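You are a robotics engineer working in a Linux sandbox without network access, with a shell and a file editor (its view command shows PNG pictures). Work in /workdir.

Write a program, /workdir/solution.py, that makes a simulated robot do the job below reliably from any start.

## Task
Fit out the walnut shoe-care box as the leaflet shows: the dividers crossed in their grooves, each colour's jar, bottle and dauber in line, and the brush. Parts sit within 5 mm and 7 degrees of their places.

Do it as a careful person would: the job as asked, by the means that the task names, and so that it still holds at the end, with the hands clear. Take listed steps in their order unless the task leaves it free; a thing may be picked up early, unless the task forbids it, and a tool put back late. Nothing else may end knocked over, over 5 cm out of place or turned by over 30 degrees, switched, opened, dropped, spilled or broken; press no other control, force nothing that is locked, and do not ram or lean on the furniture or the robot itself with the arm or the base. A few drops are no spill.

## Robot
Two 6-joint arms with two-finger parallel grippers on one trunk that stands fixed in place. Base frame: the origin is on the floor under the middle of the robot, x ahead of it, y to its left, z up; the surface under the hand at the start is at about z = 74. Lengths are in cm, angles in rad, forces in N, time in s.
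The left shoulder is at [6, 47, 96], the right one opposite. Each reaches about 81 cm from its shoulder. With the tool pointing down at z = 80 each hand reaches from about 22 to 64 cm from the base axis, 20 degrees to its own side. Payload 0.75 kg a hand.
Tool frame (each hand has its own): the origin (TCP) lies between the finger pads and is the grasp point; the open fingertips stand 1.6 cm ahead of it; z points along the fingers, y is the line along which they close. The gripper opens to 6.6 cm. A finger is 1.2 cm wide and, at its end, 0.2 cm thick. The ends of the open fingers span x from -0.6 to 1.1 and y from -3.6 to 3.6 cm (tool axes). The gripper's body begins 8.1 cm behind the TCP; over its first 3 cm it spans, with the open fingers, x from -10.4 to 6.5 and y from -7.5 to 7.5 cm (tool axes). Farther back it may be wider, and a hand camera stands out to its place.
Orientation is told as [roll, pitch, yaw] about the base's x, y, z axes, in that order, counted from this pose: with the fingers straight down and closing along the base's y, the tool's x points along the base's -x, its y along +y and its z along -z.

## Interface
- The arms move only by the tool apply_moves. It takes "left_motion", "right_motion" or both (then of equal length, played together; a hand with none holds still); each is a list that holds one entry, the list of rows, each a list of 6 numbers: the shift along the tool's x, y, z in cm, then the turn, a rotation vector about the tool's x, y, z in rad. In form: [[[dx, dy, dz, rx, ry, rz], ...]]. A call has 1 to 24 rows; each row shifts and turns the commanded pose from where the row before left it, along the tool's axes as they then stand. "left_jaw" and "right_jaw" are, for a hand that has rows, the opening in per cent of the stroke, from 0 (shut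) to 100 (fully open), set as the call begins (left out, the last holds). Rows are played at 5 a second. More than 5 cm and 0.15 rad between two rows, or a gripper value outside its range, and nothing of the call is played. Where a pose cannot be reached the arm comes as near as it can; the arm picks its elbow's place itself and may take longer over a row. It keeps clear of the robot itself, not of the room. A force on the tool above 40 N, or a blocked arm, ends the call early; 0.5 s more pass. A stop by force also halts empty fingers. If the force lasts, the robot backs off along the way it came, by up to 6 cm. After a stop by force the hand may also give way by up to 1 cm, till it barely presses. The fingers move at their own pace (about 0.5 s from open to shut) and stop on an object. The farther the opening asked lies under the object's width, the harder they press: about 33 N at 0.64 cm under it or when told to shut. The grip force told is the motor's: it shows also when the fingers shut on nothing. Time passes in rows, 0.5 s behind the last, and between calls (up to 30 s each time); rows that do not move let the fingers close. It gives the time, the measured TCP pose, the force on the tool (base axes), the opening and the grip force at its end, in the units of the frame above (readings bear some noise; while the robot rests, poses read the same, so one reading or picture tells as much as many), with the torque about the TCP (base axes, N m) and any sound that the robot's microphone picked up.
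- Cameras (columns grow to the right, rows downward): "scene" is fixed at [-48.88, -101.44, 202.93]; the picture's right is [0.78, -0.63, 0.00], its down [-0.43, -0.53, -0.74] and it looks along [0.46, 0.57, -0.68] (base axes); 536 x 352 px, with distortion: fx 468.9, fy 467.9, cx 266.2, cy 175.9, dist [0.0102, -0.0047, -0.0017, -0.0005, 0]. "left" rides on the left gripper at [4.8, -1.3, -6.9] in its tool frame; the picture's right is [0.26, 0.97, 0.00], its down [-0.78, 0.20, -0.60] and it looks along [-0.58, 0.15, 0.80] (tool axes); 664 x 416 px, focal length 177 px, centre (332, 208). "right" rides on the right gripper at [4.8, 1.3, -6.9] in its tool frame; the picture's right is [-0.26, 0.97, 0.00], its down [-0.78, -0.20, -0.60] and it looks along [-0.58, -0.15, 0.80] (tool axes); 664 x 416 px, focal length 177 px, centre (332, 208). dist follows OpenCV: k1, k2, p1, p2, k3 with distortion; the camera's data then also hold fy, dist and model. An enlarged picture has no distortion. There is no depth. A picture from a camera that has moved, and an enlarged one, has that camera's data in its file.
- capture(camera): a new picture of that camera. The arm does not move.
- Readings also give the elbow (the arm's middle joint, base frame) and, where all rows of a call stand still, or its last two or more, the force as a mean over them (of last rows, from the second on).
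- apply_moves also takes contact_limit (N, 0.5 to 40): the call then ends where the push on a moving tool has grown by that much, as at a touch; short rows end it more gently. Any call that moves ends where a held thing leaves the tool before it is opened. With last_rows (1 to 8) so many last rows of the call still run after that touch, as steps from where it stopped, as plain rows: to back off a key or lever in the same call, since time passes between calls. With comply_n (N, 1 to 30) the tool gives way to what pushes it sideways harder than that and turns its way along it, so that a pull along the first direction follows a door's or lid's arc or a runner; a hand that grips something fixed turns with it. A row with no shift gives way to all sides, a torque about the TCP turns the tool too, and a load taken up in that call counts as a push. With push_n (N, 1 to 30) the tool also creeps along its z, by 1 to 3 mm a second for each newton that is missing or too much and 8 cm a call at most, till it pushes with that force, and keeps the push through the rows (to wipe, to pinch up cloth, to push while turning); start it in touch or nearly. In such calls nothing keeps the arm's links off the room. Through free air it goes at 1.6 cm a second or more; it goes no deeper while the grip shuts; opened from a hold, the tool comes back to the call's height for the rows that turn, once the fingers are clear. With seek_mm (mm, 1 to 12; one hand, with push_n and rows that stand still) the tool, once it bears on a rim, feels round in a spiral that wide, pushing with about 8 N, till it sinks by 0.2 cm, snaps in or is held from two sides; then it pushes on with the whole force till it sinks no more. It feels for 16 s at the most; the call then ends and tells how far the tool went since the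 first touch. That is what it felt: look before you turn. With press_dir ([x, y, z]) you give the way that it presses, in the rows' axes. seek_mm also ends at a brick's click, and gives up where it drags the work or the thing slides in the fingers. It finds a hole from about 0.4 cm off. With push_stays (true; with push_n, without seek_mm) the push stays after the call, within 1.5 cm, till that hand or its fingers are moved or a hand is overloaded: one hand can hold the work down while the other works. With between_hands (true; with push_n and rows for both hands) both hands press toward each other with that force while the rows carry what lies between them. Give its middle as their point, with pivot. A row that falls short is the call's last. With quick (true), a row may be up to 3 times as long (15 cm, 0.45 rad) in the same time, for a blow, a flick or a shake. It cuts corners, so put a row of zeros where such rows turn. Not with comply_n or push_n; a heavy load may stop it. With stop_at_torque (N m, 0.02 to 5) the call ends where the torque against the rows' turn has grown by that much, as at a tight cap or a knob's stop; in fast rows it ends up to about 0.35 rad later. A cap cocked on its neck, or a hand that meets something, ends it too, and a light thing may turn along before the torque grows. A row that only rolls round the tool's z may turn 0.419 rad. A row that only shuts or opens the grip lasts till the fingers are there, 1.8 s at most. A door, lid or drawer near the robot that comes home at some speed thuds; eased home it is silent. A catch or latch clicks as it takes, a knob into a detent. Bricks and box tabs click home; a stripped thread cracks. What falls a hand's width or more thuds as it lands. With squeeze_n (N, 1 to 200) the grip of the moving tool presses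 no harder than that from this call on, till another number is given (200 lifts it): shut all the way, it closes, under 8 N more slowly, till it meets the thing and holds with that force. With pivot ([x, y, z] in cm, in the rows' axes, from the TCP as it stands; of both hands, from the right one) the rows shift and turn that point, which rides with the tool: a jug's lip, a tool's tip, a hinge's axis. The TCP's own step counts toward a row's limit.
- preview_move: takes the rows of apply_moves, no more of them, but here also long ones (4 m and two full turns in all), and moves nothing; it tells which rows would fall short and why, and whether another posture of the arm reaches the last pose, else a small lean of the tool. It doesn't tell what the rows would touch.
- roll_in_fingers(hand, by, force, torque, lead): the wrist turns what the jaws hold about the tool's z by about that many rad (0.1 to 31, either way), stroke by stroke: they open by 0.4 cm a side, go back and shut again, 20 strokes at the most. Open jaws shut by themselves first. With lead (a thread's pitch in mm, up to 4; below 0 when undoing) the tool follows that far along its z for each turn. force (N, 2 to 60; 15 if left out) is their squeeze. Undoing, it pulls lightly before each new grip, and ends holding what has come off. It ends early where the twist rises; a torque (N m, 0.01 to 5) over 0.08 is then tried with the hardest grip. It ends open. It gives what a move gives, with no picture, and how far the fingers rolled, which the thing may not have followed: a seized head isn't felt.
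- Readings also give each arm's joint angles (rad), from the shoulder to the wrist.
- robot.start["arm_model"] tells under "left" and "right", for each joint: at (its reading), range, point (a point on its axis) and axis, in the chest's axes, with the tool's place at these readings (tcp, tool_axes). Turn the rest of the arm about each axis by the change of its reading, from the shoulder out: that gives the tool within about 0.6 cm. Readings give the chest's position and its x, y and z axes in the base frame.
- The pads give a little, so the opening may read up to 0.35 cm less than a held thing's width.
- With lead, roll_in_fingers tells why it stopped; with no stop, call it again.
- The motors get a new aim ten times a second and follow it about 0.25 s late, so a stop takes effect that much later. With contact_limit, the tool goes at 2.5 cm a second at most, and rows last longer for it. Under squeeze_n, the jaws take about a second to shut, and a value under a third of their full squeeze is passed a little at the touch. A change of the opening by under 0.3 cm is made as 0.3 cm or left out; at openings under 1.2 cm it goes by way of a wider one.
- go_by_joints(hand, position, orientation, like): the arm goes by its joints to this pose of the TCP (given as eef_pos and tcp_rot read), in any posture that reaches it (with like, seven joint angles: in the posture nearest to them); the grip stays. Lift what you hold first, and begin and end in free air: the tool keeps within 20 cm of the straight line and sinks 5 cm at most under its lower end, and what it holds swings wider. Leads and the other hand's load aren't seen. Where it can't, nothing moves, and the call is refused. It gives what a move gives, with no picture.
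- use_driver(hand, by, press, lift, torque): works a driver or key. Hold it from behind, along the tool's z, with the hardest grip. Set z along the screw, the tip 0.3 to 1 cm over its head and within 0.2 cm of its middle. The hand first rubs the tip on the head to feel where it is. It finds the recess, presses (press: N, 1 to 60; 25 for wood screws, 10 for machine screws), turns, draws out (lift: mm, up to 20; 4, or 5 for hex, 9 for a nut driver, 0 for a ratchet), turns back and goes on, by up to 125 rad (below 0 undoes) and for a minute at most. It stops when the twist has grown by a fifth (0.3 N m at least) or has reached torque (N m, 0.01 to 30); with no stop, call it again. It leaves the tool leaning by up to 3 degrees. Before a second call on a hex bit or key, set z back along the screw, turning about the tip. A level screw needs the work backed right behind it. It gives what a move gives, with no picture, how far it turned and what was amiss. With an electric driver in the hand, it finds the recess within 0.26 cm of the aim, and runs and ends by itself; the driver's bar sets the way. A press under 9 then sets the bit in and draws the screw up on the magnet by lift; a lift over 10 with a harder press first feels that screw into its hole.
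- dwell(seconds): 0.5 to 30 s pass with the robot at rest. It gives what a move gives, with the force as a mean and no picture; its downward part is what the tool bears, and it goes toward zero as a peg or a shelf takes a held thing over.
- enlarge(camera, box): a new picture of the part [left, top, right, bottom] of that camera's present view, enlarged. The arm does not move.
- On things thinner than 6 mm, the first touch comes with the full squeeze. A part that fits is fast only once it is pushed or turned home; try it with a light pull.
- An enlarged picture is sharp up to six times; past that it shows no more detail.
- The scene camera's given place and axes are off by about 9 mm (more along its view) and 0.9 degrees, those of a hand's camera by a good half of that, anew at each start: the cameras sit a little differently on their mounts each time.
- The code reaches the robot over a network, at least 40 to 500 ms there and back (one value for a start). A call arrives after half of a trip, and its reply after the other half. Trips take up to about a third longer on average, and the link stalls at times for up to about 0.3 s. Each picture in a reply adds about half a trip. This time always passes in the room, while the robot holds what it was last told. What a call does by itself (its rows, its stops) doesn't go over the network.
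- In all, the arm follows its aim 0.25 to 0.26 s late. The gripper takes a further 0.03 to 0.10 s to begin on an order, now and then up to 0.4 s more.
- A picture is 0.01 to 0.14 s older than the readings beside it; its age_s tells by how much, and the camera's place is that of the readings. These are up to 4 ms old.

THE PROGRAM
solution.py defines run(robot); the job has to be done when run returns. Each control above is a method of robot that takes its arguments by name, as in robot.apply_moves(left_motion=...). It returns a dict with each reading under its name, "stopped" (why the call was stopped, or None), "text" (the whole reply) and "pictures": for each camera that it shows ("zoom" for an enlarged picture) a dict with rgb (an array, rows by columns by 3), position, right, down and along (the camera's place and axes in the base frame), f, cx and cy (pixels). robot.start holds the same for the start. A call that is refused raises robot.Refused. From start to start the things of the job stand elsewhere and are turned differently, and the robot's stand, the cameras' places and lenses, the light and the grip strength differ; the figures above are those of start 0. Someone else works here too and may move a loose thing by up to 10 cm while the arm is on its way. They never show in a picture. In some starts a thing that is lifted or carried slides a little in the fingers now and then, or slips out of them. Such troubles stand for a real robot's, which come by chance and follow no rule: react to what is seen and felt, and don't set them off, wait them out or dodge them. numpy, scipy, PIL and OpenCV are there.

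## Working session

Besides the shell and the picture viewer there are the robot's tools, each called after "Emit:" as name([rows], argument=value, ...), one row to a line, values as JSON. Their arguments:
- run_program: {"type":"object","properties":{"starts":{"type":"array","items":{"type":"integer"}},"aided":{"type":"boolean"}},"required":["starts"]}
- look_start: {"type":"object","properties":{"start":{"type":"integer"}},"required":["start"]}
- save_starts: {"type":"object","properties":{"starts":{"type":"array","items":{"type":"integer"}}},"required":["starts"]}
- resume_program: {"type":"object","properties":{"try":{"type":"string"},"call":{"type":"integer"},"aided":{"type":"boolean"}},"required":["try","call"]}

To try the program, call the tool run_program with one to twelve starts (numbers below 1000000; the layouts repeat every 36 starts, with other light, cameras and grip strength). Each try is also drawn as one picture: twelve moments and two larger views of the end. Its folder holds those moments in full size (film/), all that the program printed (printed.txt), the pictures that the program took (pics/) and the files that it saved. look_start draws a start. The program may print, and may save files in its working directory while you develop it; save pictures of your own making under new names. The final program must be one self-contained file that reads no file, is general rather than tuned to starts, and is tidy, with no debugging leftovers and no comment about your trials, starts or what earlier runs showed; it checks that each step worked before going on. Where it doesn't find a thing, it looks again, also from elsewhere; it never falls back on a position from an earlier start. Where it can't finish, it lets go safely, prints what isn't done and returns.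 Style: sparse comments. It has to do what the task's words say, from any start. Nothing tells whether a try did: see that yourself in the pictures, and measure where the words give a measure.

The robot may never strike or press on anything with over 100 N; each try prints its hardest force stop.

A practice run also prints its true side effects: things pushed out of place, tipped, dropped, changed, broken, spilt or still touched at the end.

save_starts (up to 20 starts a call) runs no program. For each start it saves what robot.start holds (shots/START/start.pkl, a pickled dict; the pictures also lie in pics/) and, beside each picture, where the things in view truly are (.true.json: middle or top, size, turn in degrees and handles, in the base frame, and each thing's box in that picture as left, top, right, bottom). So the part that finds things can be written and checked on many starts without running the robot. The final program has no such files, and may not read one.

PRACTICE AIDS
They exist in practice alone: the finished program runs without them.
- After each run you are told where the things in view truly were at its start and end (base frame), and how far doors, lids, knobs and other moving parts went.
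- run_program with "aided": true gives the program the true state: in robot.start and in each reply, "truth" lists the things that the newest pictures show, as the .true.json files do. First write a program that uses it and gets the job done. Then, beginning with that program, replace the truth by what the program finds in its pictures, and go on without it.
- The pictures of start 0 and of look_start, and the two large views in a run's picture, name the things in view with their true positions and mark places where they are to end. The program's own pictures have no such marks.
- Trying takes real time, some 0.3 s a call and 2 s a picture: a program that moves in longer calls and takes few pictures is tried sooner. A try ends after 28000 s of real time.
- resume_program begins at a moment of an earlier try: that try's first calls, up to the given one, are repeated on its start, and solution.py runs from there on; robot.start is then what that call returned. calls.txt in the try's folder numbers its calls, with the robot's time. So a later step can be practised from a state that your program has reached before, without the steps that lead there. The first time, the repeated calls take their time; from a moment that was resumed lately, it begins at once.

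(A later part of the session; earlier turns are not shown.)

```bash
cd /workdir && cat src/f_bench.py
```

```text
# ---------------------------------------------------------------- the bench as the pictures show it

SURVEY = [((33, 8, 100), -10, 10), ((52, 8, 99), -25, 22), ((44, 14, 100), -65, 15),
          ((54, 36, 99), -45, 5), ((44, 30, 99), 15, 12), ((30, 30, 101), 0, 0)]
STOCK = [LONG] + [SHORT] * 3 + BOTTLES + JARS + DAUBERS + [BRUSH]


class Part:
    """A part's pose is kept in the box's frame while it is in the box, and is None while it is held or lost."""

    def __init__(self, kind):
        self.kind, self.T, self.boxed, self.seat = kind, None, False, None
        self.last = np.array([45.0, 0.0, TABLE])
        self.searches = 0


class Bench:
    def __init__(self, robot):
        self.robot = robot
        self.arms = [Arm(robot, hand) for hand in HANDS]
        self.calibration = Calibration(self.arms)
        self.parts, self.racks = [Part(kind) for kind in STOCK], []
        self.ground = self.busy = None
        self.just_found = False

    @property
    def box(self):
        return self.calibration.box

    def where(self, part):
        return self.box @ part.T if part.boxed else part.T

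    def put(self, part, T, box=None):
        local = inv(self.box if box is None else box) @ T
        part.boxed = bool((np.abs(carry(local, part.kind.middle)[:2]) < (7.6, 15.05)).all())
        part.T, part.last, part.searches = local if part.boxed else T, carry(T, part.kind.middle), 0

    def things(self, without=None):
        """Shapes and poses of all that is known to stand on the table."""
        parts = [(p.kind.shape, self.where(p)) for p in self.parts if p.T is not None and p is not without]
        return parts + self.racks + ([(BOX, self.box)] if self.calibration.place.any() else [])

    def room(self, poses, balls, without=None, more=()):
        """For each pose, the balls' least distance from known things, and their depth in what may be a thing."""
        X = carry(poses, balls[:, :3]).reshape(-1, 3)
        radii = np.tile(balls[:, 3], len(X) // len(balls))
        free = X[:, 2] - TABLE
        for shape, T in self.things(without) + list(more):
            local = carry(inv(T), X)
            near = np.flatnonzero((np.abs(local - shape.centre) < shape.extent + 3 + radii[:, None]).all(1))
            free[near] = np.minimum(free[near], shape.distance(local[near]))
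        depth = (self.ground.height(X) if self.ground else 12) + TABLE + radii - X[:, 2]
        return (free - radii).reshape(-1, len(balls)).min(1), np.maximum(depth.reshape(-1, len(balls)).max(1), 0)

    def other(self, arm):
        return self.arms[arm is self.arms[0]]

    def travel(self, arm, goal):
        """Takes the arm to the goal's angles, as low over everything as is safe."""
        balls, start, other = arm.balls, arm.now, self.other(arm)
        carried = [(other.held[0].kind.shape, other.load)] if other.held else []
        line = arm.true_pose(np.linspace(start, goal, 2 + int(np.abs(goal - start).max() / 0.04)))
        heights, routes = line[:, 2, 3].copy(), []
        apart = np.linalg.norm(line[:, None, :2, 3] - line[[0, -1], :2, 3], axis=2)
        excused = np.maximum(self.room(line[[0, -1]], balls)[1] - 0.4 * apart, 0).max(1)
        for rise in np.arange(0, 22, 1.5):
            line[:, 2, 3] = np.maximum(heights, min(heights[0], heights[-1]) + rise)
            path = arm.angles(line)[0]
            free, depth = self.room(arm.true_pose(path), balls, more=carried)
            lack = np.maximum(np.minimum(0.6 + 0.5 * apart.min(1), 1.8) - free, 0).max()
            routes.append((30 * lack + 2 * np.maximum(depth - excused, 0).max() + rise, rise, path, line[:, 2, 3] - heights))
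            if routes[-1][0] == rise:
                break
        _, _, path, raised = min(routes, key=lambda route: route[:2])
        if raised[0] > 1:
            arm.glide(arm.true_pose(path[0]), 3.0)
        if raised[-1] > 1:
            arm.follow(path[1:])
            arm.glide(arm.true_pose(goal), 3.0)
        else:
            arm.follow(np.vstack([path[1:], goal]))

    def park(self, arm):
        goal = arm.angles(tool_pose((30, 42 * arm.side, 106), -0.2 * arm.side, 0.1))[0]
        if np.abs(arm.now - goal).max() > 0.15:
            self.travel(arm, goal)

    def call(self, arm):
        """Clears the table for this arm."""
        self.busy = self.other(arm)
        self.park(self.busy)
        self.busy = arm

    def take(self, arm):
        return self.robot.capture(camera=arm.hand)["pictures"][arm.hand], arm.now, arm.opening

    def shoot(self, arm):
        return Shot(arm, *self.take(arm))

    def vantage(self, arm, target, distance, tried=()):
        """Angles from which the camera sees the target well, unlike those tried, and what they cost."""
        radial = heading(target - arm.links.shoulder)
        choices = itertools.product(np.radians(np.arange(-90, 91, 18)), np.radians(np.arange(-10, 51, 12)), (-0.8, 0, 0.8), (0, 5))
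        T = np.array([tool_pose(target, radial + a, lean, roll) @ pose((-2.5, 0, -distance - more)) for a, lean, roll, more in choices])
        c, cost = arm.angles(T)[0], arm.strain(T) + 0.1 * (np.linalg.norm(T[:, :3, 3] - target, axis=1) - distance)
        free, depth = self.room(T, gripper_balls(arm.side, OPEN))
        cost += 10 * np.maximum(2.8 - free, 0) + depth
        eyes = (T @ arm.mount)[:, :3, 3]
        for shape, where in self.things():
            back = inv(where)
            if shape.distance(carry(back, target)[None])[0] > 0.2:
                cost += 1.5 * shape.hides(np.tile(carry(back, target), (len(T), 1)), carry(back, eyes))
        for other in tried:
            cost += 4 * np.exp(-((c - other) ** 2).sum(1) / 0.8)
        return c[cost.argmin()], cost.min()

    def view(self, target, distance, shots=(), arms=None):
        """A picture of the target from a new side, by the arm that takes it most easily."""
        offers = []
        for arm in arms or self.arms:
            goal, cost = self.vantage(arm, np.array(target), distance, [s.angles for s in shots if s.arm is arm])
            offers.append((cost + (arm is not self.busy) + 99 * bool(arm.held), arm, goal))
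        _, arm, goal = min(offers, key=lambda offer: offer[0])
        self.call(arm)
        arm.jaw = arm.jaw if arm.held else OPEN
        self.travel(arm, goal)
        return self.shoot(arm)

    def anchor(self, shot):
        """Ties a picture to the box, if it shows it."""
        appears = self.see_box(shot) if self.box_share(shot) > 0.1 else None
        if appears is not None:
            shot.camera = self.box @ inv(appears) @ shot.camera
        return appears is not None

    def blockers(self, shot, without=None):
        held = shot.arm.held
        return self.things(without) + ([(held[0].kind.shape, shot.tool @ inv(held[1]))] if held and held[0] is not without else [])

    def box_share(self, shot):
        return shot.sees(carry(self.box, grid((-7, 0, 7), (-14, -7, 0, 7, 14), [RIM]))).mean()

    def see_box(self, shot):
        """Refines the calibration by a picture, and gives the box's pose as it appears there."""
        blockers = [(shape, T) for shape, T in self.blockers(shot) if shape is not BOX]
        freedom = self.calibration.freedom(shot)
        found = fit([(shot, BOX, self.box)], freedom, blockers)
        print("   box fit", round(found.score, 2), found.count, gap(self.box, found.motion @ self.box).round(3))  # dbg
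        if found.score < 0.4 or found.count < 40:
            return None
        appears = inv(shot.camera) @ found.motion @ self.box
        self.calibration.update(shot, freedom, found)
        return shot.camera @ appears

    def check_box(self, shot):
        """The box's pose as a picture shows it, or as it is known where the picture can't tell."""
        share = self.box_share(shot)
        appears = self.see_box(shot) if share > 0.05 else None
        if appears is None and share > 0.3 and not self.just_found:
            raise BoxMoved("the box isn't where it was")
        return self.box if appears is None else appears

    def find_box(self, shots):
        chart = Chart(shots, (10, -46), (86, 44), 0.6)
        self.calibration.put_box(chart.peaks(BOX_PROBES, np.eye(4), np.radians(np.arange(0, 360, 8)), 1)[0][1])
        rough, guesses = self.box, []
        shots = sorted(shots, key=lambda s: -self.box_share(s) / np.linalg.norm(s.eye - rough[:3, 3]) ** 0.5)
        for flip, along in itertools.product((np.eye(4), HALF_TURN), (-3, 3)):
            T = rough @ pose((0, along, 0)) @ flip
            fits = [fit([(s, BOX, T)], loose(rough[:3, 3], (1.5, 2, 1), (0.03, 0.03, 0.08))) for s in shots[:3]]
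            guesses.append((np.mean([f.score for f in fits]), max(fits, key=lambda f: f.score).motion @ T))
        self.calibration.put_box(max(guesses, key=lambda guess: guess[0])[1], 1.5)
        return sum(self.see_box(s) is not None for s in shots if self.box_share(s) > 0.3) > 1

    def plain(self, part, T, shot):
        """The share of a part at T that a picture would show."""
        size = part.kind.size
        X = carry(T, grid(*[(-a / 2.5, a / 2.5) for a in size[:2]], size[2] * np.array([0.4, 1])))
        seen = shot.sees(X)
        for shape, where in self.blockers(shot, part):
            seen &= ~shape.hides(carry(inv(where), X), carry(inv(where), shot.eye))
        return seen.mean()

    def measure(self, part, T, shots, shift=0.4, tilt=0.0):
        """Fits a part, near T, to the pictures that show it best."""
        kind = part.kind
        worth = [self.plain(part, T, shot) ** 2 / np.linalg.norm(shot.eye - T[:3, 3]) for shot in shots]
        best = [shots[k] for n, k in enumerate(np.argsort(worth)[:-5:-1]) if n == 0 or worth[k] > 0.005]
        upright = T[2, 2] > 0.99
        turns = (tilt * (not (kind.flat and upright and tilt < 0.1)), tilt, 0 if kind.round and upright else shift / 8 + tilt)
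        freedom = loose(carry(T, kind.middle), (shift, shift, 0.12 + 4 * tilt), turns, turn([0, 0, heading(T[:3, 0])]))
        found = fit([(shot, kind.shape, T) for shot in best], freedom, self.things(part))
        return found.score * min(1, found.count / 25), found.motion @ T

    def measure_either(self, part, T, shots, shift, tilt):
        """As measure, but a divider that doesn't stand is also tried with its edges swapped."""
        flips = [np.eye(4)] + [about(part.kind.middle, (np.pi, 0, 0))] * bool(part.kind.flat and tilt)
        return max((self.measure(part, T @ flip, shots, shift, tilt) for flip in flips), key=lambda found: found[0])

    def crowded(self, part, T):
        X = carry(T, part.kind.balls[:, :3])
        things = [(shape, where) for shape, where in self.things(part) if shape is not part.kind.rack]
        return any((shape.distance(carry(inv(where), X)) < 0).mean() > 0.25 for shape, where in things)

    def find(self, part, chart, rests):
        """Looks for a part all over a chart."""
        kind, guesses, best = part.kind, [], (0, 0, None)
        beyond = (np.abs(carry(inv(self.box), chart.floor)[..., :2]) - (7.6, 15.05)).max(-1)
        for rest in rests:
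            allowed = beyond < kind.size.max() / 4 if rest.boxed else beyond > 0
            peaks = chart.peaks(rest.probes, rest.T, rest.yaws, 2 if rest.tilt else 14 if kind is SHORT else 5, allowed)
            guesses += [(likely - rest.tilt, rest, T) for likely, T in peaks if likely > 0.4 and not self.crowded(part, T)]
        for likely, rest, T in sorted(guesses, key=lambda guess: -guess[0])[:3 + len(rests) // 2]:
            score, seen = self.measure_either(part, T, chart.views, 0.4 + 2 * rest.tilt, rest.tilt)
            best = max(best, (likely + 1.5 * score, score, seen), key=lambda guess: guess[0])
        total, score, T = best
        print("   find", kind.name, len(rests), round(total, 2), round(score, 2), None if T is None else np.r_[carry(T, kind.middle), T[2, :3]].round(2))  # dbg
        if total > kind.sure and score > 0.25:
            self.put(part, T)
        return part.T is not None

    def locate(self, part):
        """Looks for a part around where it was last, from more and more sides, then all over the table."""
        part.T, part.seat, shots = None, None, []
        part.searches += 1
        centre = np.r_[part.last[:2], TABLE + 3]
        for reach in (0, 0, 0, 0, 9, 9, 9):
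            angle = 2.1 * len(shots)
            shots.append(self.view(centre + reach * np.array([math.cos(angle), math.sin(angle), 0]), 22, shots))
            self.anchor(shots[-1])
            if len(shots) > 2 and self.find(part, Chart(shots, centre[:2] - 21 - reach, centre[:2] + 21 + reach), part.kind.rests):
                return True
        return self.find(part, Chart(shots + self.look_round()), part.kind.rests)

    def roll_call(self, shot, but=None):
        """Notes as lost the loose parts that a picture should show plainly and doesn't; tells whether all are there."""
        complete = True
        for part in self.parts:
            if part.T is not None and part.seat is None and part is not but:
                T = self.where(part)
                near = np.linalg.norm(carry(T, part.kind.middle) - shot.eye) < 22
                if near and self.plain(part, T, shot) > 0.7 and self.measure(part, T, [shot], 0.3)[0] < 0.12:
                    print("   MISSING", part.kind.name, self.measure(part, T, [shot], 0.3)[0])  # dbg
                    part.T, complete = None, False
        return complete

    def relocate_box(self):
        centre, shots = self.box[:3, 3] + 3 * UP, []
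        for _ in range(3):
            shots.append(self.view(centre, 26, shots))
        self.just_found = self.find_box(shots) or self.find_box(self.look_round())
        return self.just_found

    def look_round(self):
        shots = []
        for arm in self.arms:
            if arm.held:
                continue
            self.call(arm)
            arm.jaw, takes = OPEN, []
            for (x, y, z), azimuth, lean in SURVEY:
                self.travel(arm, arm.angles(tool_pose((x, y * arm.side, z), math.radians(azimuth) * arm.side, math.radians(lean)))[0])
                takes.append(self.take(arm))
            if self.ground is None:
                learn_camera(arm, takes)
            shots += [Shot(arm, *take) for take in takes]
        return shots

    def survey(self):
        shots = self.look_round()
        found = self.find_box(shots)
        for arm in self.arms[::-1]:
            near = []
            for offset in ((0, 0, 3), (0, 0, 3), (0, 0, 3), (10, 14 * arm.side, 3)):
                near.append(self.view(self.box[:3, 3] + offset, 20, near, [arm]))
                if self.box_share(near[-1]) > 0.3:
                    found = self.see_box(near[-1]) is not None
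            shots += near
        if not found and not self.relocate_box():
            return False
        for shot in shots:
            shot.refresh()
        chart = Chart(shots)
        self.ground = Ground(chart, self.box)
        for part in self.parts:
            self.find(part, chart, part.kind.rests[:1])
        self.racks = [(p.kind.rack, shifted(p.T, (0, 0, TABLE - p.T[2, 3]))) for p in self.parts if p.T is not None and p.kind.rack]
        self.ground.explain(self.things())
        return True
```

```bash
cd /workdir && cat src/g_plan.py
```

```text
# ---------------------------------------------------------------- planning

LIFT, STAGE = 4.4, 9.0  # how far a part is raised after a pick, and from how far a hand comes to take one over
HANDOVER = 12.0


class Seat:
    """A place for a part, in the box's frame if it lies in the box."""

    def __init__(self, kind, T, boxed=True):
        self.kind, self.T, self.boxed = kind, T, boxed

    def offset(self, T):
        """How far a part's middle lies from its place, and by what angle it is turned out of it."""
        D = inv(self.T) @ T
        angle = math.atan2(np.linalg.norm(D[:2, 2]), D[2, 2])
        if not self.kind.round:
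            angle = math.hypot(angle, math.atan2(D[1, 0], abs(D[0, 0])))
        return np.linalg.norm(carry(D, self.kind.middle) - self.kind.middle), angle

    def holds(self, T):
        shift, angle = self.offset(T)
        return shift < 0.42 and angle < 0.1


STEPS = [[Seat(LONG, planar(*CROSS, FLOOR, np.pi / 2))],
         [Seat(SHORT, planar(CROSS[0], y, FLOOR, 0)) for y in GROOVES],
         [Seat(kind, pose((JAR_ROW, y, FLOOR))) for kind, y in zip(JARS, COLUMNS)],
         [Seat(kind, pose((BOTTLE_ROW, y, FLOOR))) for kind, y in zip(BOTTLES, COLUMNS)],
         [Seat(kind, pose((HOLE_ROW, y, FLOOR))) for kind, y in zip(DAUBERS, COLUMNS)],
         [Seat(BRUSH, pose((0, BAY, FLOOR)))]]


class Leg:
    """One pick and one placing: the arm, its grasp in the part's frame, and the part's turns at both ends."""

    def __init__(self, cost=np.inf, part=None, seat=None, arm=None, grips=None, grasp=None, turns=None):
        self.cost, self.part, self.seat, self.arm, self.grips, self.grasp, self.turns = cost, part, seat, arm, grips, grasp, turns
        self.relay = False


def cheapest(legs):
    return min(legs, key=lambda leg: leg.cost, default=Leg())


class Planner:
    """Chooses arms and grasps. A part gets to its seat at once, by way of a station, or from hand to hand."""

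    def __init__(self, bench):
        self.bench, self.known = bench, {}
        self.failures, self.misses = [], collections.Counter()

    def costs(self, arm, part, T, grips, grasp=None, more=()):
        """The cost of holding the part at T, for each of its turns and grasps."""
        tools = T @ part.kind.turns[:, None] @ (grips.poses if grasp is None else grasp)
        cost = 0.7 * arm.strain(tools) + 0.3 * arm.strain(shifted(tools, LIFT * UP)) + 1.5 * (1 + tools[..., 2, 2])
        cost[(np.abs(tools[..., 2, 1]) > grips.slant) | (tools[..., 2, 2] > -0.4 + 0.2 * (grasp is not None))] = np.inf
        fair = np.isfinite(cost)
        if fair.any():
            balls = gripper_balls(arm.side, min(OPEN, grips.width + 1.7))
            body = balls[:, 3] > 1.5
            fingers, depth = self.bench.room(tools[fair], balls[~body], part, more)
            rest, deeper = self.bench.room(tools[fair], balls[body], part, more)
            cost[fair] += (8 * np.maximum(0.5 - fingers, 0) ** 2 + 2 * np.maximum(1.5 - rest, 0) ** 2 + 0.15 * np.maximum(depth, deeper)
                           + np.where((fingers < -0.15) | (rest < 0.1), np.inf, 0))
            for hand, tool in self.failures:
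                if hand == arm.hand:
                    cost[fair] += 1.5 * np.exp(-((tools[fair] - tool) ** 2 * (20, 20, 20, 1)).sum((1, 2)) / 4)
        return cost

    def options(self, arm, part, T):
        key = arm.hand, id(part), T.tobytes()
            self.known[key] = self.costs(arm, part, T, part.kind.grips)

    def leg(self, part, source, seat):
        kind, legs = part.kind, []
        for arm in self.bench.arms:
            pick, place = self.options(arm, part, source), self.options(arm, part, self.bench.where(seat))
            cost = pick.min(0) + place.min(0) + kind.grips.awkward + 3 * self.misses[arm, seat]
            g = cost.argmin()
            legs.append(Leg(cost[g], part, seat, arm, kind.grips, kind.grips.poses[g], kind.turns[[pick[:, g].argmin(), place[:, g].argmin()]]))
        return cheapest(legs)

    def lift(self, part):
        """The leg that takes up a part by a spare grasp, for the other hand."""
        kind, legs = part.kind, []
        for arm in self.bench.arms:
            cost = self.costs(arm, part, self.bench.where(part), kind.spare) + kind.spare.awkward + HANDOVER
            t, g = np.unravel_index(cost.argmin(), cost.shape)
            legs.append(Leg(cost[t, g], part, None, arm, kind.spare, kind.spare.poses[g], kind.turns[[t]]))
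        return cheapest(legs)

    def stations(self, part):
        """Free places where the part can wait for another grasp."""
        bench, kind = self.bench, part.kind
        seats = STEPS[4] if kind in DAUBERS else STEPS[2] + STEPS[3] if kind.round else []
        seats = [s for s in seats if not bench.crowded(part, bench.where(s))]
        if kind in DAUBERS:
            return seats
        yaws = [0] if kind.round else np.arange(6) * np.pi / 6
        spots = np.array([planar(x, y, TABLE, yaw) for x, y, yaw in grid(np.arange(bench.ground.front, 60, 3.0), np.arange(-27, 28, 3.0), yaws)])
        spots = spots[bench.ground.bears(spots, kind.balls) & (bench.room(shifted(spots, 2 * UP), kind.balls, part)[0] > 1.5)]
        reach = np.max([np.linalg.norm(spots[:, :3, 3] - arm.links.shoulder, axis=1) for arm in bench.arms], 0)
        return seats + [Seat(kind, T, False) for T in spots[np.argsort(reach, kind="stable")][:8 if kind.round else 30]]

    def by_way_of(self, part, station, goals):
        """What it costs to stop at a station, and to go on from there."""
        toll = 2.5 if part.kind in JARS + BOTTLES else 4.0
        return toll + cheapest(self.leg(part, self.bench.where(station), seat) for seat in goals).cost

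    def plan(self, part, seat, direct=True):
        """The first leg of the easiest way to the seat."""
        source = self.bench.where(part)
        best = self.leg(part, source, seat) if direct else Leg()
        for station in self.stations(part) if best.cost > 4 else ():
            first = self.leg(part, source, station)
            if station is not seat and first.cost + 2.5 < best.cost:
                first.cost, first.relay = first.cost + self.by_way_of(part, station, [seat]), True
                best = cheapest([best, first])
        return cheapest([best, self.lift(part)]) if direct and best.cost > HANDOVER else best

    def onward(self, arm, seat):
        """The leg that takes the held part, as it sits in the fingers, to a seat."""
        part, grasp = arm.held
        cost = self.costs(arm, part, self.bench.where(seat), arm.grips, grasp)[:, 0] + 3 * self.misses[arm, seat]
        return Leg(cost.min(), part, seat, arm, arm.grips, grasp, part.kind.turns[[0, cost.argmin()]])

    def meeting_poses(self, giver):
        """Poses of the held part between the arms, with what they cost the giver."""
        bench, (part, grasp) = self.bench, giver.held
        angles = grid(-giver.side * np.radians(np.arange(0, 121, 20)), np.radians(np.arange(0, 91, 15)), np.radians(np.arange(0, 360, 20)))
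        tools = np.array([tool_pose((0, 0, 0), *a) for a in angles])
        tools = shifted(tools, -carry(tools @ inv(grasp), [part.kind.middle])[:, 0])
        tools = np.concatenate([shifted(tools, point) for point in grid((32, 40), [0], (TABLE + 15, TABLE + 22))])
        cost = giver.strain(tools) + giver.strain(backed(tools, 6)) + np.maximum(0.3 + giver.side * tools[:, 1, 2], 0) * 10
        tools, cost = tools[cost < 3], cost[cost < 3]
        free, depth = bench.room(tools, giver.balls)
        return tools @ inv(grasp), cost + 2 * np.maximum(3 - free, 0) + depth + 0.03 * (tools[:, 2, 3] - TABLE)

    def handover(self, giver, grips, onward):
        """The leg in which the other hand takes the held part in the air, given what each of its grasps costs from then on."""
        bench, (part, grasp), taker = self.bench, giver.held, self.bench.other(giver)
        places, base = self.meeting_poses(giver)
        theirs, mine = gripper_balls(giver.side, giver.opening + 1.2), gripper_balls(taker.side, min(OPEN, grips.width + 1.7))
        points, legs = carry(np.array([grasp, backed(grasp, 3)]), theirs[:, :3]), []
        for g, turned in grid(np.flatnonzero(np.isfinite(onward)), part.kind.turns[::1 + part.kind.round]):
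            tool = turned @ grips.poses[g]
            own = carry(np.array([backed(tool, d) for d in (0, 2, 5)]), mine[:, :3])
            space = (np.linalg.norm(own[:, :, None, None] - points, axis=-1) - mine[:, 3, None, None] - theirs[:, 3]).min(axis=(0, 2, 3))
            tight = 3 * np.maximum(np.where(mine[:, 3] > 1.5, 2.5, 1.2) - space, 0).max() ** 2
            if space.min() > 0.4 and len(places):
                tools = places @ tool
                cost = base + taker.strain(tools) + taker.strain(backed(tools, STAGE)) + np.maximum(0.3 + taker.side * tools[:, 1, 2], 0) * 10
                few = np.argsort(cost)[:6]
                free, depth = bench.room(tools[few], mine)
                cost = cost[few] + 2 * np.maximum(3 - free, 0) + depth + onward[g] + grips.awkward[g] + tight
                legs.append(Leg(cost.min(), part, Seat(part.kind, places[few[cost.argmin()]], False), taker, grips, grips.poses[g], [turned]))
        return cheapest(legs)

    def go_on(self, arm, goals, due):
        """The next leg for a held part. Its goals may be taken now only if they are due."""
        self.known, part, taker = {}, arm.held[0], self.bench.other(arm)
        kind, direct = part.kind, goals if due else []
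        stops = [(seat, 0.0) for seat in direct] + [(s, self.by_way_of(part, s, goals)) for s in self.stations(part) if s not in direct]
        best = Leg()
        for seat, later in stops if arm.grips is kind.grips else ():
            leg = self.onward(arm, seat)
            leg.cost, leg.relay = leg.cost + min(later, 40), seat not in direct
            best = cheapest([best, leg])
        if best.cost > 25 and stops:
            onward = np.min([self.options(taker, part, self.bench.where(seat)).min(0) + later for seat, later in stops], 0)
            best = cheapest([best, self.handover(arm, kind.grips, onward + HANDOVER)])
        return best if best.cost < 60 else self.handover(arm, kind.spare, np.zeros(len(kind.spare.poses)))

    def bars(self, seats, part):
        """Tells whether filling the seats would put a loose part out of the hands' reach."""
        bench, grips = self.bench, part.kind.grips
        if part.T is None or part.seat:
            return False
        coming = [(seat.kind.shape, bench.where(seat)) for seat in seats]
        now, later = (np.min([self.costs(arm, part, bench.where(part), grips, more=more) + grips.awkward for arm in bench.arms])
                      for more in ((), coming))
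        return later > now + 2

    def next_leg(self, seats):
        """Among the open seats of a step, those whose parts have to change hands come first."""
        self.known = {}
        brush = self.bench.parts[-1]
        if seats[0].kind in DAUBERS and self.bars(seats, brush):
            leg = self.plan(brush, STEPS[-1][0], direct=False)
            if np.isfinite(leg.cost):
                return leg
        legs = [self.plan(part, seat) for seat in seats for part in self.bench.parts
                if part.kind is seat.kind and part.T is not None and part.seat is None]
        legs = [leg for leg in legs if np.isfinite(leg.cost)]
        waiting = [leg for leg in legs if leg.part.boxed]
        relays = [leg for leg in legs if leg.relay]
        if seats[0].kind is SHORT or not legs:
            return min(waiting or legs, key=lambda leg: leg.cost, default=None)
        return max(waiting or relays or legs, key=lambda leg: leg.cost)
```

```bash
cd /workdir && cat src/h_job.py
```

```text
# ---------------------------------------------------------------- the job

def skew(grasp):
    """How far the fingers are canted against the faces of a brush or a divider."""
    return abs(grasp[1, 1] * grasp[2, 1])


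class Job:
    def __init__(self, robot):
        self.bench = Bench(robot)
        self.planner = Planner(self.bench)
        self.checked, self.detours = [], 0

    def close_on(self, arm, leg, goal):
        arm.grip(0)
        print("   opening", arm.opening, gap(arm.tool, goal).round(3))  # dbg
        if not -0.45 < arm.opening - leg.grips.width < 0.25 + skew(leg.grasp):
            self.planner.failures.append((arm.hand, goal))
            raise Mishap("the fingers missed the %s" % leg.part.kind.name)

    def pick(self, leg):
        bench, arm, part, kind = self.bench, leg.arm, leg.part, leg.part.kind
        bench.call(arm)
        arm.jaw, self.detours = OPEN, 0
        T = bench.where(part) @ leg.turns[0]
        tip = carry(T @ leg.grasp, (PAD, 0, TIP))[2]
        above = max(1.0, (carry(T, kind.balls[:, :3])[:, 2] + kind.balls[:, 3]).max() - tip) + 0.6
        bench.travel(arm, arm.angles(shifted(T @ leg.grasp, (above + 2.5) * UP))[0])
        shot = bench.shoot(arm)
        bench.check_box(shot)
        T = bench.where(part) @ leg.turns[0]
        score, seen = bench.measure_either(part, T, [shot], 0.3, 0.0 if T[2, 2] > 0.999 else 0.03)
        print("  pick", kind.name, arm.hand, "score", round(score, 2), "off", gap(T, seen).round(2), "lean", round(math.degrees(math.asin(leg.grasp[0, 2]))), "cost", round(leg.cost, 1), "relay" * leg.relay, "spare" * (leg.seat is None))  # dbg
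        if score < 0.27:
            part.T = None
            raise Mishap("the %s isn't where it was" % kind.name)
        bench.put(part, seen)
        if not bench.roll_call(shot, part) or seen[:3, 2] @ T[:3, 2] < 0.9:
            raise Mishap("something has moved")
        goal = seen @ leg.grasp
        arm.jaw = min(OPEN, leg.grips.width + 1.7 + 2.5 * skew(leg.grasp))
        goal = shifted(goal, max(0, TABLE + 0.05 - carry(goal, arm.balls[:, :3])[:, 2].min()) * UP)
        arm.glide(shifted(goal, above * UP))
        arm.settle(goal, CONTACT, 0.15)
        arm.descend(goal, CONTACT)
        grasp = inv(seen) @ arm.tool
        print("   down", gap(arm.tool, goal).round(3))  # dbg
        self.close_on(arm, leg, goal)
        grasp = grasp @ pose((0, carry(inv(grasp), carry(leg.grasp, CONTACT))[1], 0))
        arm.held, arm.grips, part.T = (part, grasp), leg.grips, None
        arm.glide(shifted(arm.tool, LIFT * UP), 1.2, False)

    def hand_over(self, giver, leg):
        bench, taker, part = self.bench, leg.arm, leg.part
        bench.call(giver)
        bench.travel(giver, giver.angles(leg.seat.T @ giver.held[1])[0])
        self.see_held(bench.shoot(giver))
        T = giver.load @ leg.turns[0]
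        taker.jaw, bench.busy = OPEN, taker
        bench.travel(taker, taker.angles(backed(T @ leg.grasp, STAGE))[0])
        try:
            taker.jaw = min(OPEN, leg.grips.width + 1.7)
            for distance in (4.5, 2.0):
                taker.glide(backed(T @ leg.grasp, distance), 1.5)
                score, seen = bench.measure_either(part, T, [bench.shoot(taker)], 0.35, 0.03)
                print("  take", part.kind.name, taker.hand, "score", round(score, 2), "off", gap(T, seen).round(2), "cost", round(leg.cost, 1))  # dbg
                if score < 0.25 or seen[:3, 2] @ T[:3, 2] < 0.9:
                    giver.held = part, giver.held[1] if score < 0.25 else inv(seen) @ giver.tool
                    raise Mishap("the %s isn't held as it seemed" % part.kind.name)
                T = seen
            taker.glide(T @ leg.grasp, 1.0)
            taker.settle(T @ leg.grasp, CONTACT)
            self.close_on(taker, leg, T @ leg.grasp)
        except Mishap:
            taker.grip(min(OPEN, leg.grips.width + 1.7))
            taker.glide(backed(taker.tool, STAGE), 1.5, False)
            raise
        taker.held, taker.grips, giver.held = (part, leg.grasp), leg.grips, None
        giver.grip(min(OPEN, giver.opening + 1.2))
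        giver.glide(backed(giver.tool, 6), 1.5, False)
        bench.call(taker)
        self.see_held(bench.shoot(taker))

    def see_held(self, shot):
        """Measures how the part sits in the fingers."""
        arm = shot.arm
        part, grasp = arm.held
        T, fits = shot.tool @ inv(grasp), []
        for scale in (1, 4):
            freedom = loose(carry(shot.tool, CONTACT), (0.2 * scale, 0.05, 0.2 * scale), (0.015 + 0.15 * scale * skew(grasp) * (not part.kind.round), 0.04 * scale, 0.012), shot.tool[:3, :3])
            fits.append(fit([(shot, part.kind.shape, T)], freedom, self.bench.things()))
        found = fits[int(fits[1].score > fits[0].score + 0.05)]
        print("   held", [round(float(f.score), 2) for f in fits], found.count, gap(inv(shot.tool) @ T, inv(shot.tool) @ found.motion @ T).round(3))  # dbg
        if found.score > 0.2:
            arm.held = part, inv(found.motion @ T) @ shot.tool

    def aim(self, leg, depth):
        """Looks at the seat and at the part in the fingers, and hovers just over the seat. Gives the tool's pose that seats the part."""
        bench, arm = self.bench, leg.arm
        for _ in range(4):
            shot = bench.shoot(arm)
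            self.see_held(shot)
            box = bench.check_box(shot)
            if not bench.roll_call(shot) and not leg.seat.boxed:
                raise Mishap("something has moved")
            goal = (box @ leg.seat.T if leg.seat.boxed else leg.seat.T) @ leg.turns[1] @ arm.held[1]
            if np.linalg.norm(gap(arm.tool, goal)[3:]) < 0.1:
                arm.glide(shifted(goal, (depth + 0.5) * UP), 1.0)
                return goal
            self.approach(leg, depth)
        raise Mishap("the %s doesn't stay put in the fingers" % leg.part.kind.name)

    def approach(self, leg, depth):
        arm = leg.arm
        other = self.planner.onward(arm, leg.seat)
        if not np.isfinite(other.cost):
            raise Mishap("the %s can't be put down as it is held" % leg.part.kind.name)
        leg.turns = other.turns
        goal = self.bench.where(leg.seat) @ leg.turns[1] @ arm.held[1]
        self.bench.travel(arm, arm.angles(shifted(goal, (depth + 1.8) * UP))[0])

    def work_in(self, arm, goal, start, end, rows, sway):
        """Lowers the part from one height over its seat to another, swaying it lightly so that it finds its way."""
        part, grasp = arm.held
        foot = inv(grasp)[:3, 3]
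        axes = (goal @ inv(grasp))[:2, :2]
        light = arm.nimble(arm.angles(goal)[0], foot)
        sway = sway * np.array([1, 1, 0.0 if part.kind.round else 0.08])
        path = [arm.now]
        for k in range(1, rows + 1):
            wave = sway * np.sin(2 * np.pi * k / np.array([17, 7.3, 11.5])) * min(1, (rows - k) / 2)
            c = arm.angles(shifted(goal, (start + (end - start) * k / rows) * UP))[0]
            path.append(c + light @ np.r_[axes @ wave[:2], wave[2]])
        arm.track(np.array(path))
        print("   work", round(start, 1), round(end, 1), "left", round(arm.height(goal, CONTACT), 2), gap(arm.tool, goal).round(3))  # dbg
        return arm.height(goal, CONTACT)

    def insert(self, arm, goal, depth, attempt):
        """Works a divider or a dauber into its narrow seat, and tells whether it went home."""
        sway = (0.12, 0.18, 0.25)[attempt % 3]
        arm.settle(goal, inv(arm.held[1])[:3, 3], 0.06)
        print("   hover", gap(arm.tool, shifted(goal, (depth + 0.5) * UP)).round(3))  # dbg
        self.work_in(arm, goal, depth + 0.3, depth - 0.6, 20, sway)
        return (self.work_in(arm, goal, depth - 0.6, depth - 1.1, 14, sway) < depth - 0.6
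                and (self.work_in(arm, goal, depth - 1.1, -0.3, 18, 0.08) < 0.2 or self.work_in(arm, goal, -0.3, -0.7, 18, 0.15) < 0.2))

    def lower(self, arm, goal, sway):
        arm.settle(goal, inv(arm.held[1])[:3, 3], 0.1)
        arm.glide(shifted(goal, -0.2 * UP), 0.8, False)
        print("   down", gap(arm.tool, goal).round(3))  # dbg
        return arm.height(goal, CONTACT) < 0.1 or self.work_in(arm, goal, -0.2, -0.6, 8, sway) < 1.0

    def place(self, leg):
        bench, arm, part, kind = self.bench, leg.arm, leg.part, leg.part.kind
        depth = RIM - FLOOR if leg.seat.boxed else 0.0
        bench.call(arm)
        self.approach(leg, depth)
        for attempt in range(4):
            goal = self.aim(leg, depth)
            if self.insert(arm, goal, depth, attempt) if leg.seat.boxed and kind.size[1] < 3 else self.lower(arm, goal, 0.1 * leg.seat.boxed):
                break
            arm.glide(shifted(goal, (depth + 1.8) * UP), 1.0, False)
            bench.calibration.unsettle(0.1, 0.005)
        else:
            self.planner.failures.append((arm.hand, goal))
            self.planner.misses[arm, leg.seat] += 1
            raise Mishap("the %s doesn't go down" % kind.name)
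        bench.calibration.unsettle(0.05, 0.002)
        bench.put(part, bench.where(leg.seat) @ leg.turns[1])
        self.release(arm)
        shot, bench.just_found = bench.shoot(arm), False
        bench.anchor(shot)
        score, seen = bench.measure(part, bench.where(part), [shot], 0.25, 0.03)
        print("  placed", kind.name, round(score, 2), gap(bench.where(part), seen).round(3))  # dbg
        if score < 0.25:
            part.T = None
        elif not leg.seat.boxed:
            bench.put(part, bench.measure(part, bench.where(part), [shot])[1])
        elif not leg.relay:
            part.seat = leg.seat

    def release(self, arm):
        width, arm.held = arm.opening, None
        arm.grip(min(OPEN, width + 1.0))
        arm.glide(shifted(arm.tool, 2.8 * UP), 1.0, False)
        arm.jaw = OPEN
        arm.glide(shifted(arm.tool, 2.4 * UP), 2.0)

    def inspect(self, parts):
        """Checks seated parts from several sides; one that is out of place is taken as loose again."""
        bench, shots = self.bench, []
        for _ in range(4):
            target = np.mean([bench.where(part)[:3, 3] for part in parts], 0)
            shots.append(bench.view(target + 3 * UP, 16, shots))
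            if not bench.anchor(shots[-1]):
                raise BoxMoved("the box isn't where it was")
            if len(shots) > 1:
                found = [(part, *bench.measure(part, bench.where(part), shots, 0.2, 0.03)) for part in parts]
                for part, score, seen in found: print("  inspect", part.kind.name, round(score, 2), np.round(part.seat.offset(inv(bench.box) @ seen), 3))  # dbg
                found = [(part, score, seen) for part, score, seen in found if score < 0.3 or not part.seat.holds(inv(bench.box) @ seen)]
                parts = [part for part, _, _ in found]
                if not parts:
                    return True
        for part, score, seen in found:
            print("UNSEATED", part.kind.name)  # dbg
            bench.put(part, seen)
            part.seat, part.T = None, part.T if score >= 0.3 else None
        return False

    def abandon(self, arm):
        """Lays the held part down on a free spot, whichever way up."""
        bench, part, balls = self.bench, arm.held[0], arm.balls
        height = TABLE + (balls[:, 2] + balls[:, 3]).max() + 0.1
        spots = grid(np.arange(bench.ground.front, 60, 3.0), np.arange(-36, 37, 3.0), np.arange(8) * np.pi / 4)
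        tools = np.array([tool_pose((x, y, height), azimuth) for x, y, azimuth in spots])
        free, depth = bench.room(shifted(tools, 2 * UP), balls)
        goal = tools[(arm.strain(tools) + depth - 4 * free + 5 * ~bench.ground.bears(tools, balls[-len(part.kind.balls):])).argmin()]
        bench.call(arm)
        bench.travel(arm, arm.angles(shifted(goal, 2 * UP))[0])
        arm.glide(goal, 1.0, False)
        part.last = carry(arm.load, part.kind.middle)
        self.release(arm)

    def open_seats(self, step):
        return [seat for seat in step if not any(part.seat is seat for part in self.bench.parts)]

    def pass_on(self, arm, step):
        """Deals with a part that is in the hand with no leg under way."""
        part = arm.held[0]
        goals = [seat for seats in STEPS for seat in self.open_seats(seats) if seat.kind is part.kind]
        self.detours += 1
        leg = self.planner.go_on(arm, goals, goals[0] in step) if self.detours < 7 else Leg()
        if not np.isfinite(leg.cost):
            print("ABANDON", part.kind.name)  # dbg
            self.abandon(arm)
        elif leg.arm is arm:
            self.place(leg)
        else:
            self.hand_over(arm, leg)

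    def advance(self):
        """Takes the next step, and tells whether there was one left."""
        bench, planner = self.bench, self.planner
        step = next((step for step in STEPS if self.open_seats(step) or step not in self.checked), [])
        seats = self.open_seats(step)
        for arm in bench.arms:
            if arm.held:
                self.pass_on(arm, step)
                return True
        for part in bench.parts:
            if part.T is None and part.searches < 3:
                bench.locate(part)
        if not step:
            return False
        if not seats:
            if self.inspect([part for part in bench.parts if part.seat in step or part.seat and part.kind.round and step is STEPS[-1]]):
                self.checked.append(step)
            return True
        leg = planner.next_leg(seats)
        if leg is None:
            return any(part.T is None and part.searches < 3 for part in bench.parts)
        self.pick(leg)
        if leg.seat:
            self.place(leg)
        return True

    def recover(self, trouble):
        """Gets the busy arm clear, and finds out what the hands still hold."""
        bench, busy = self.bench, self.bench.busy
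        for arm in bench.arms:
            if arm.held:
                held, part = arm.held, arm.held[0]
                part.last, arm.held = carry(arm.load, part.kind.middle), None
                arm.grip(0)
                arm.held = held if arm.opening > arm.grips.width - 0.45 else None
        if busy.held:
            busy.glide(shifted(busy.tool, max(1.0, TABLE + RIM + 2 - busy.load[2, 3]) * UP), 1.0, False)
        elif busy.jaw < OPEN:
            self.release(busy)
        elif isinstance(trouble, Stopped):
            busy.glide(shifted(busy.tool, 3 * UP), 1.0, False)
        if isinstance(trouble, BoxMoved):
            bench.relocate_box()

    def run(self):
        bench, trouble = self.bench, None
        if not bench.survey():
            return
        for _ in range(90):
            try:
                if trouble:
                    self.recover(trouble)
                trouble = None
                if not self.advance():
                    break
            except Mishap as mishap:
                trouble = mishap
                print("MISHAP", trouble, "opening", bench.busy.opening, bench.busy.tool[:3, 3].round(1))  # dbg
        for arm in bench.arms:
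            if arm.held:
                self.abandon(arm)
        for arm in bench.arms:
            bench.park(arm)
        missing = [seat.kind.name for step in STEPS for seat in self.open_seats(step)]
        print("Not in place: " + ", ".join(missing) if missing else "The box is fitted out.")
```

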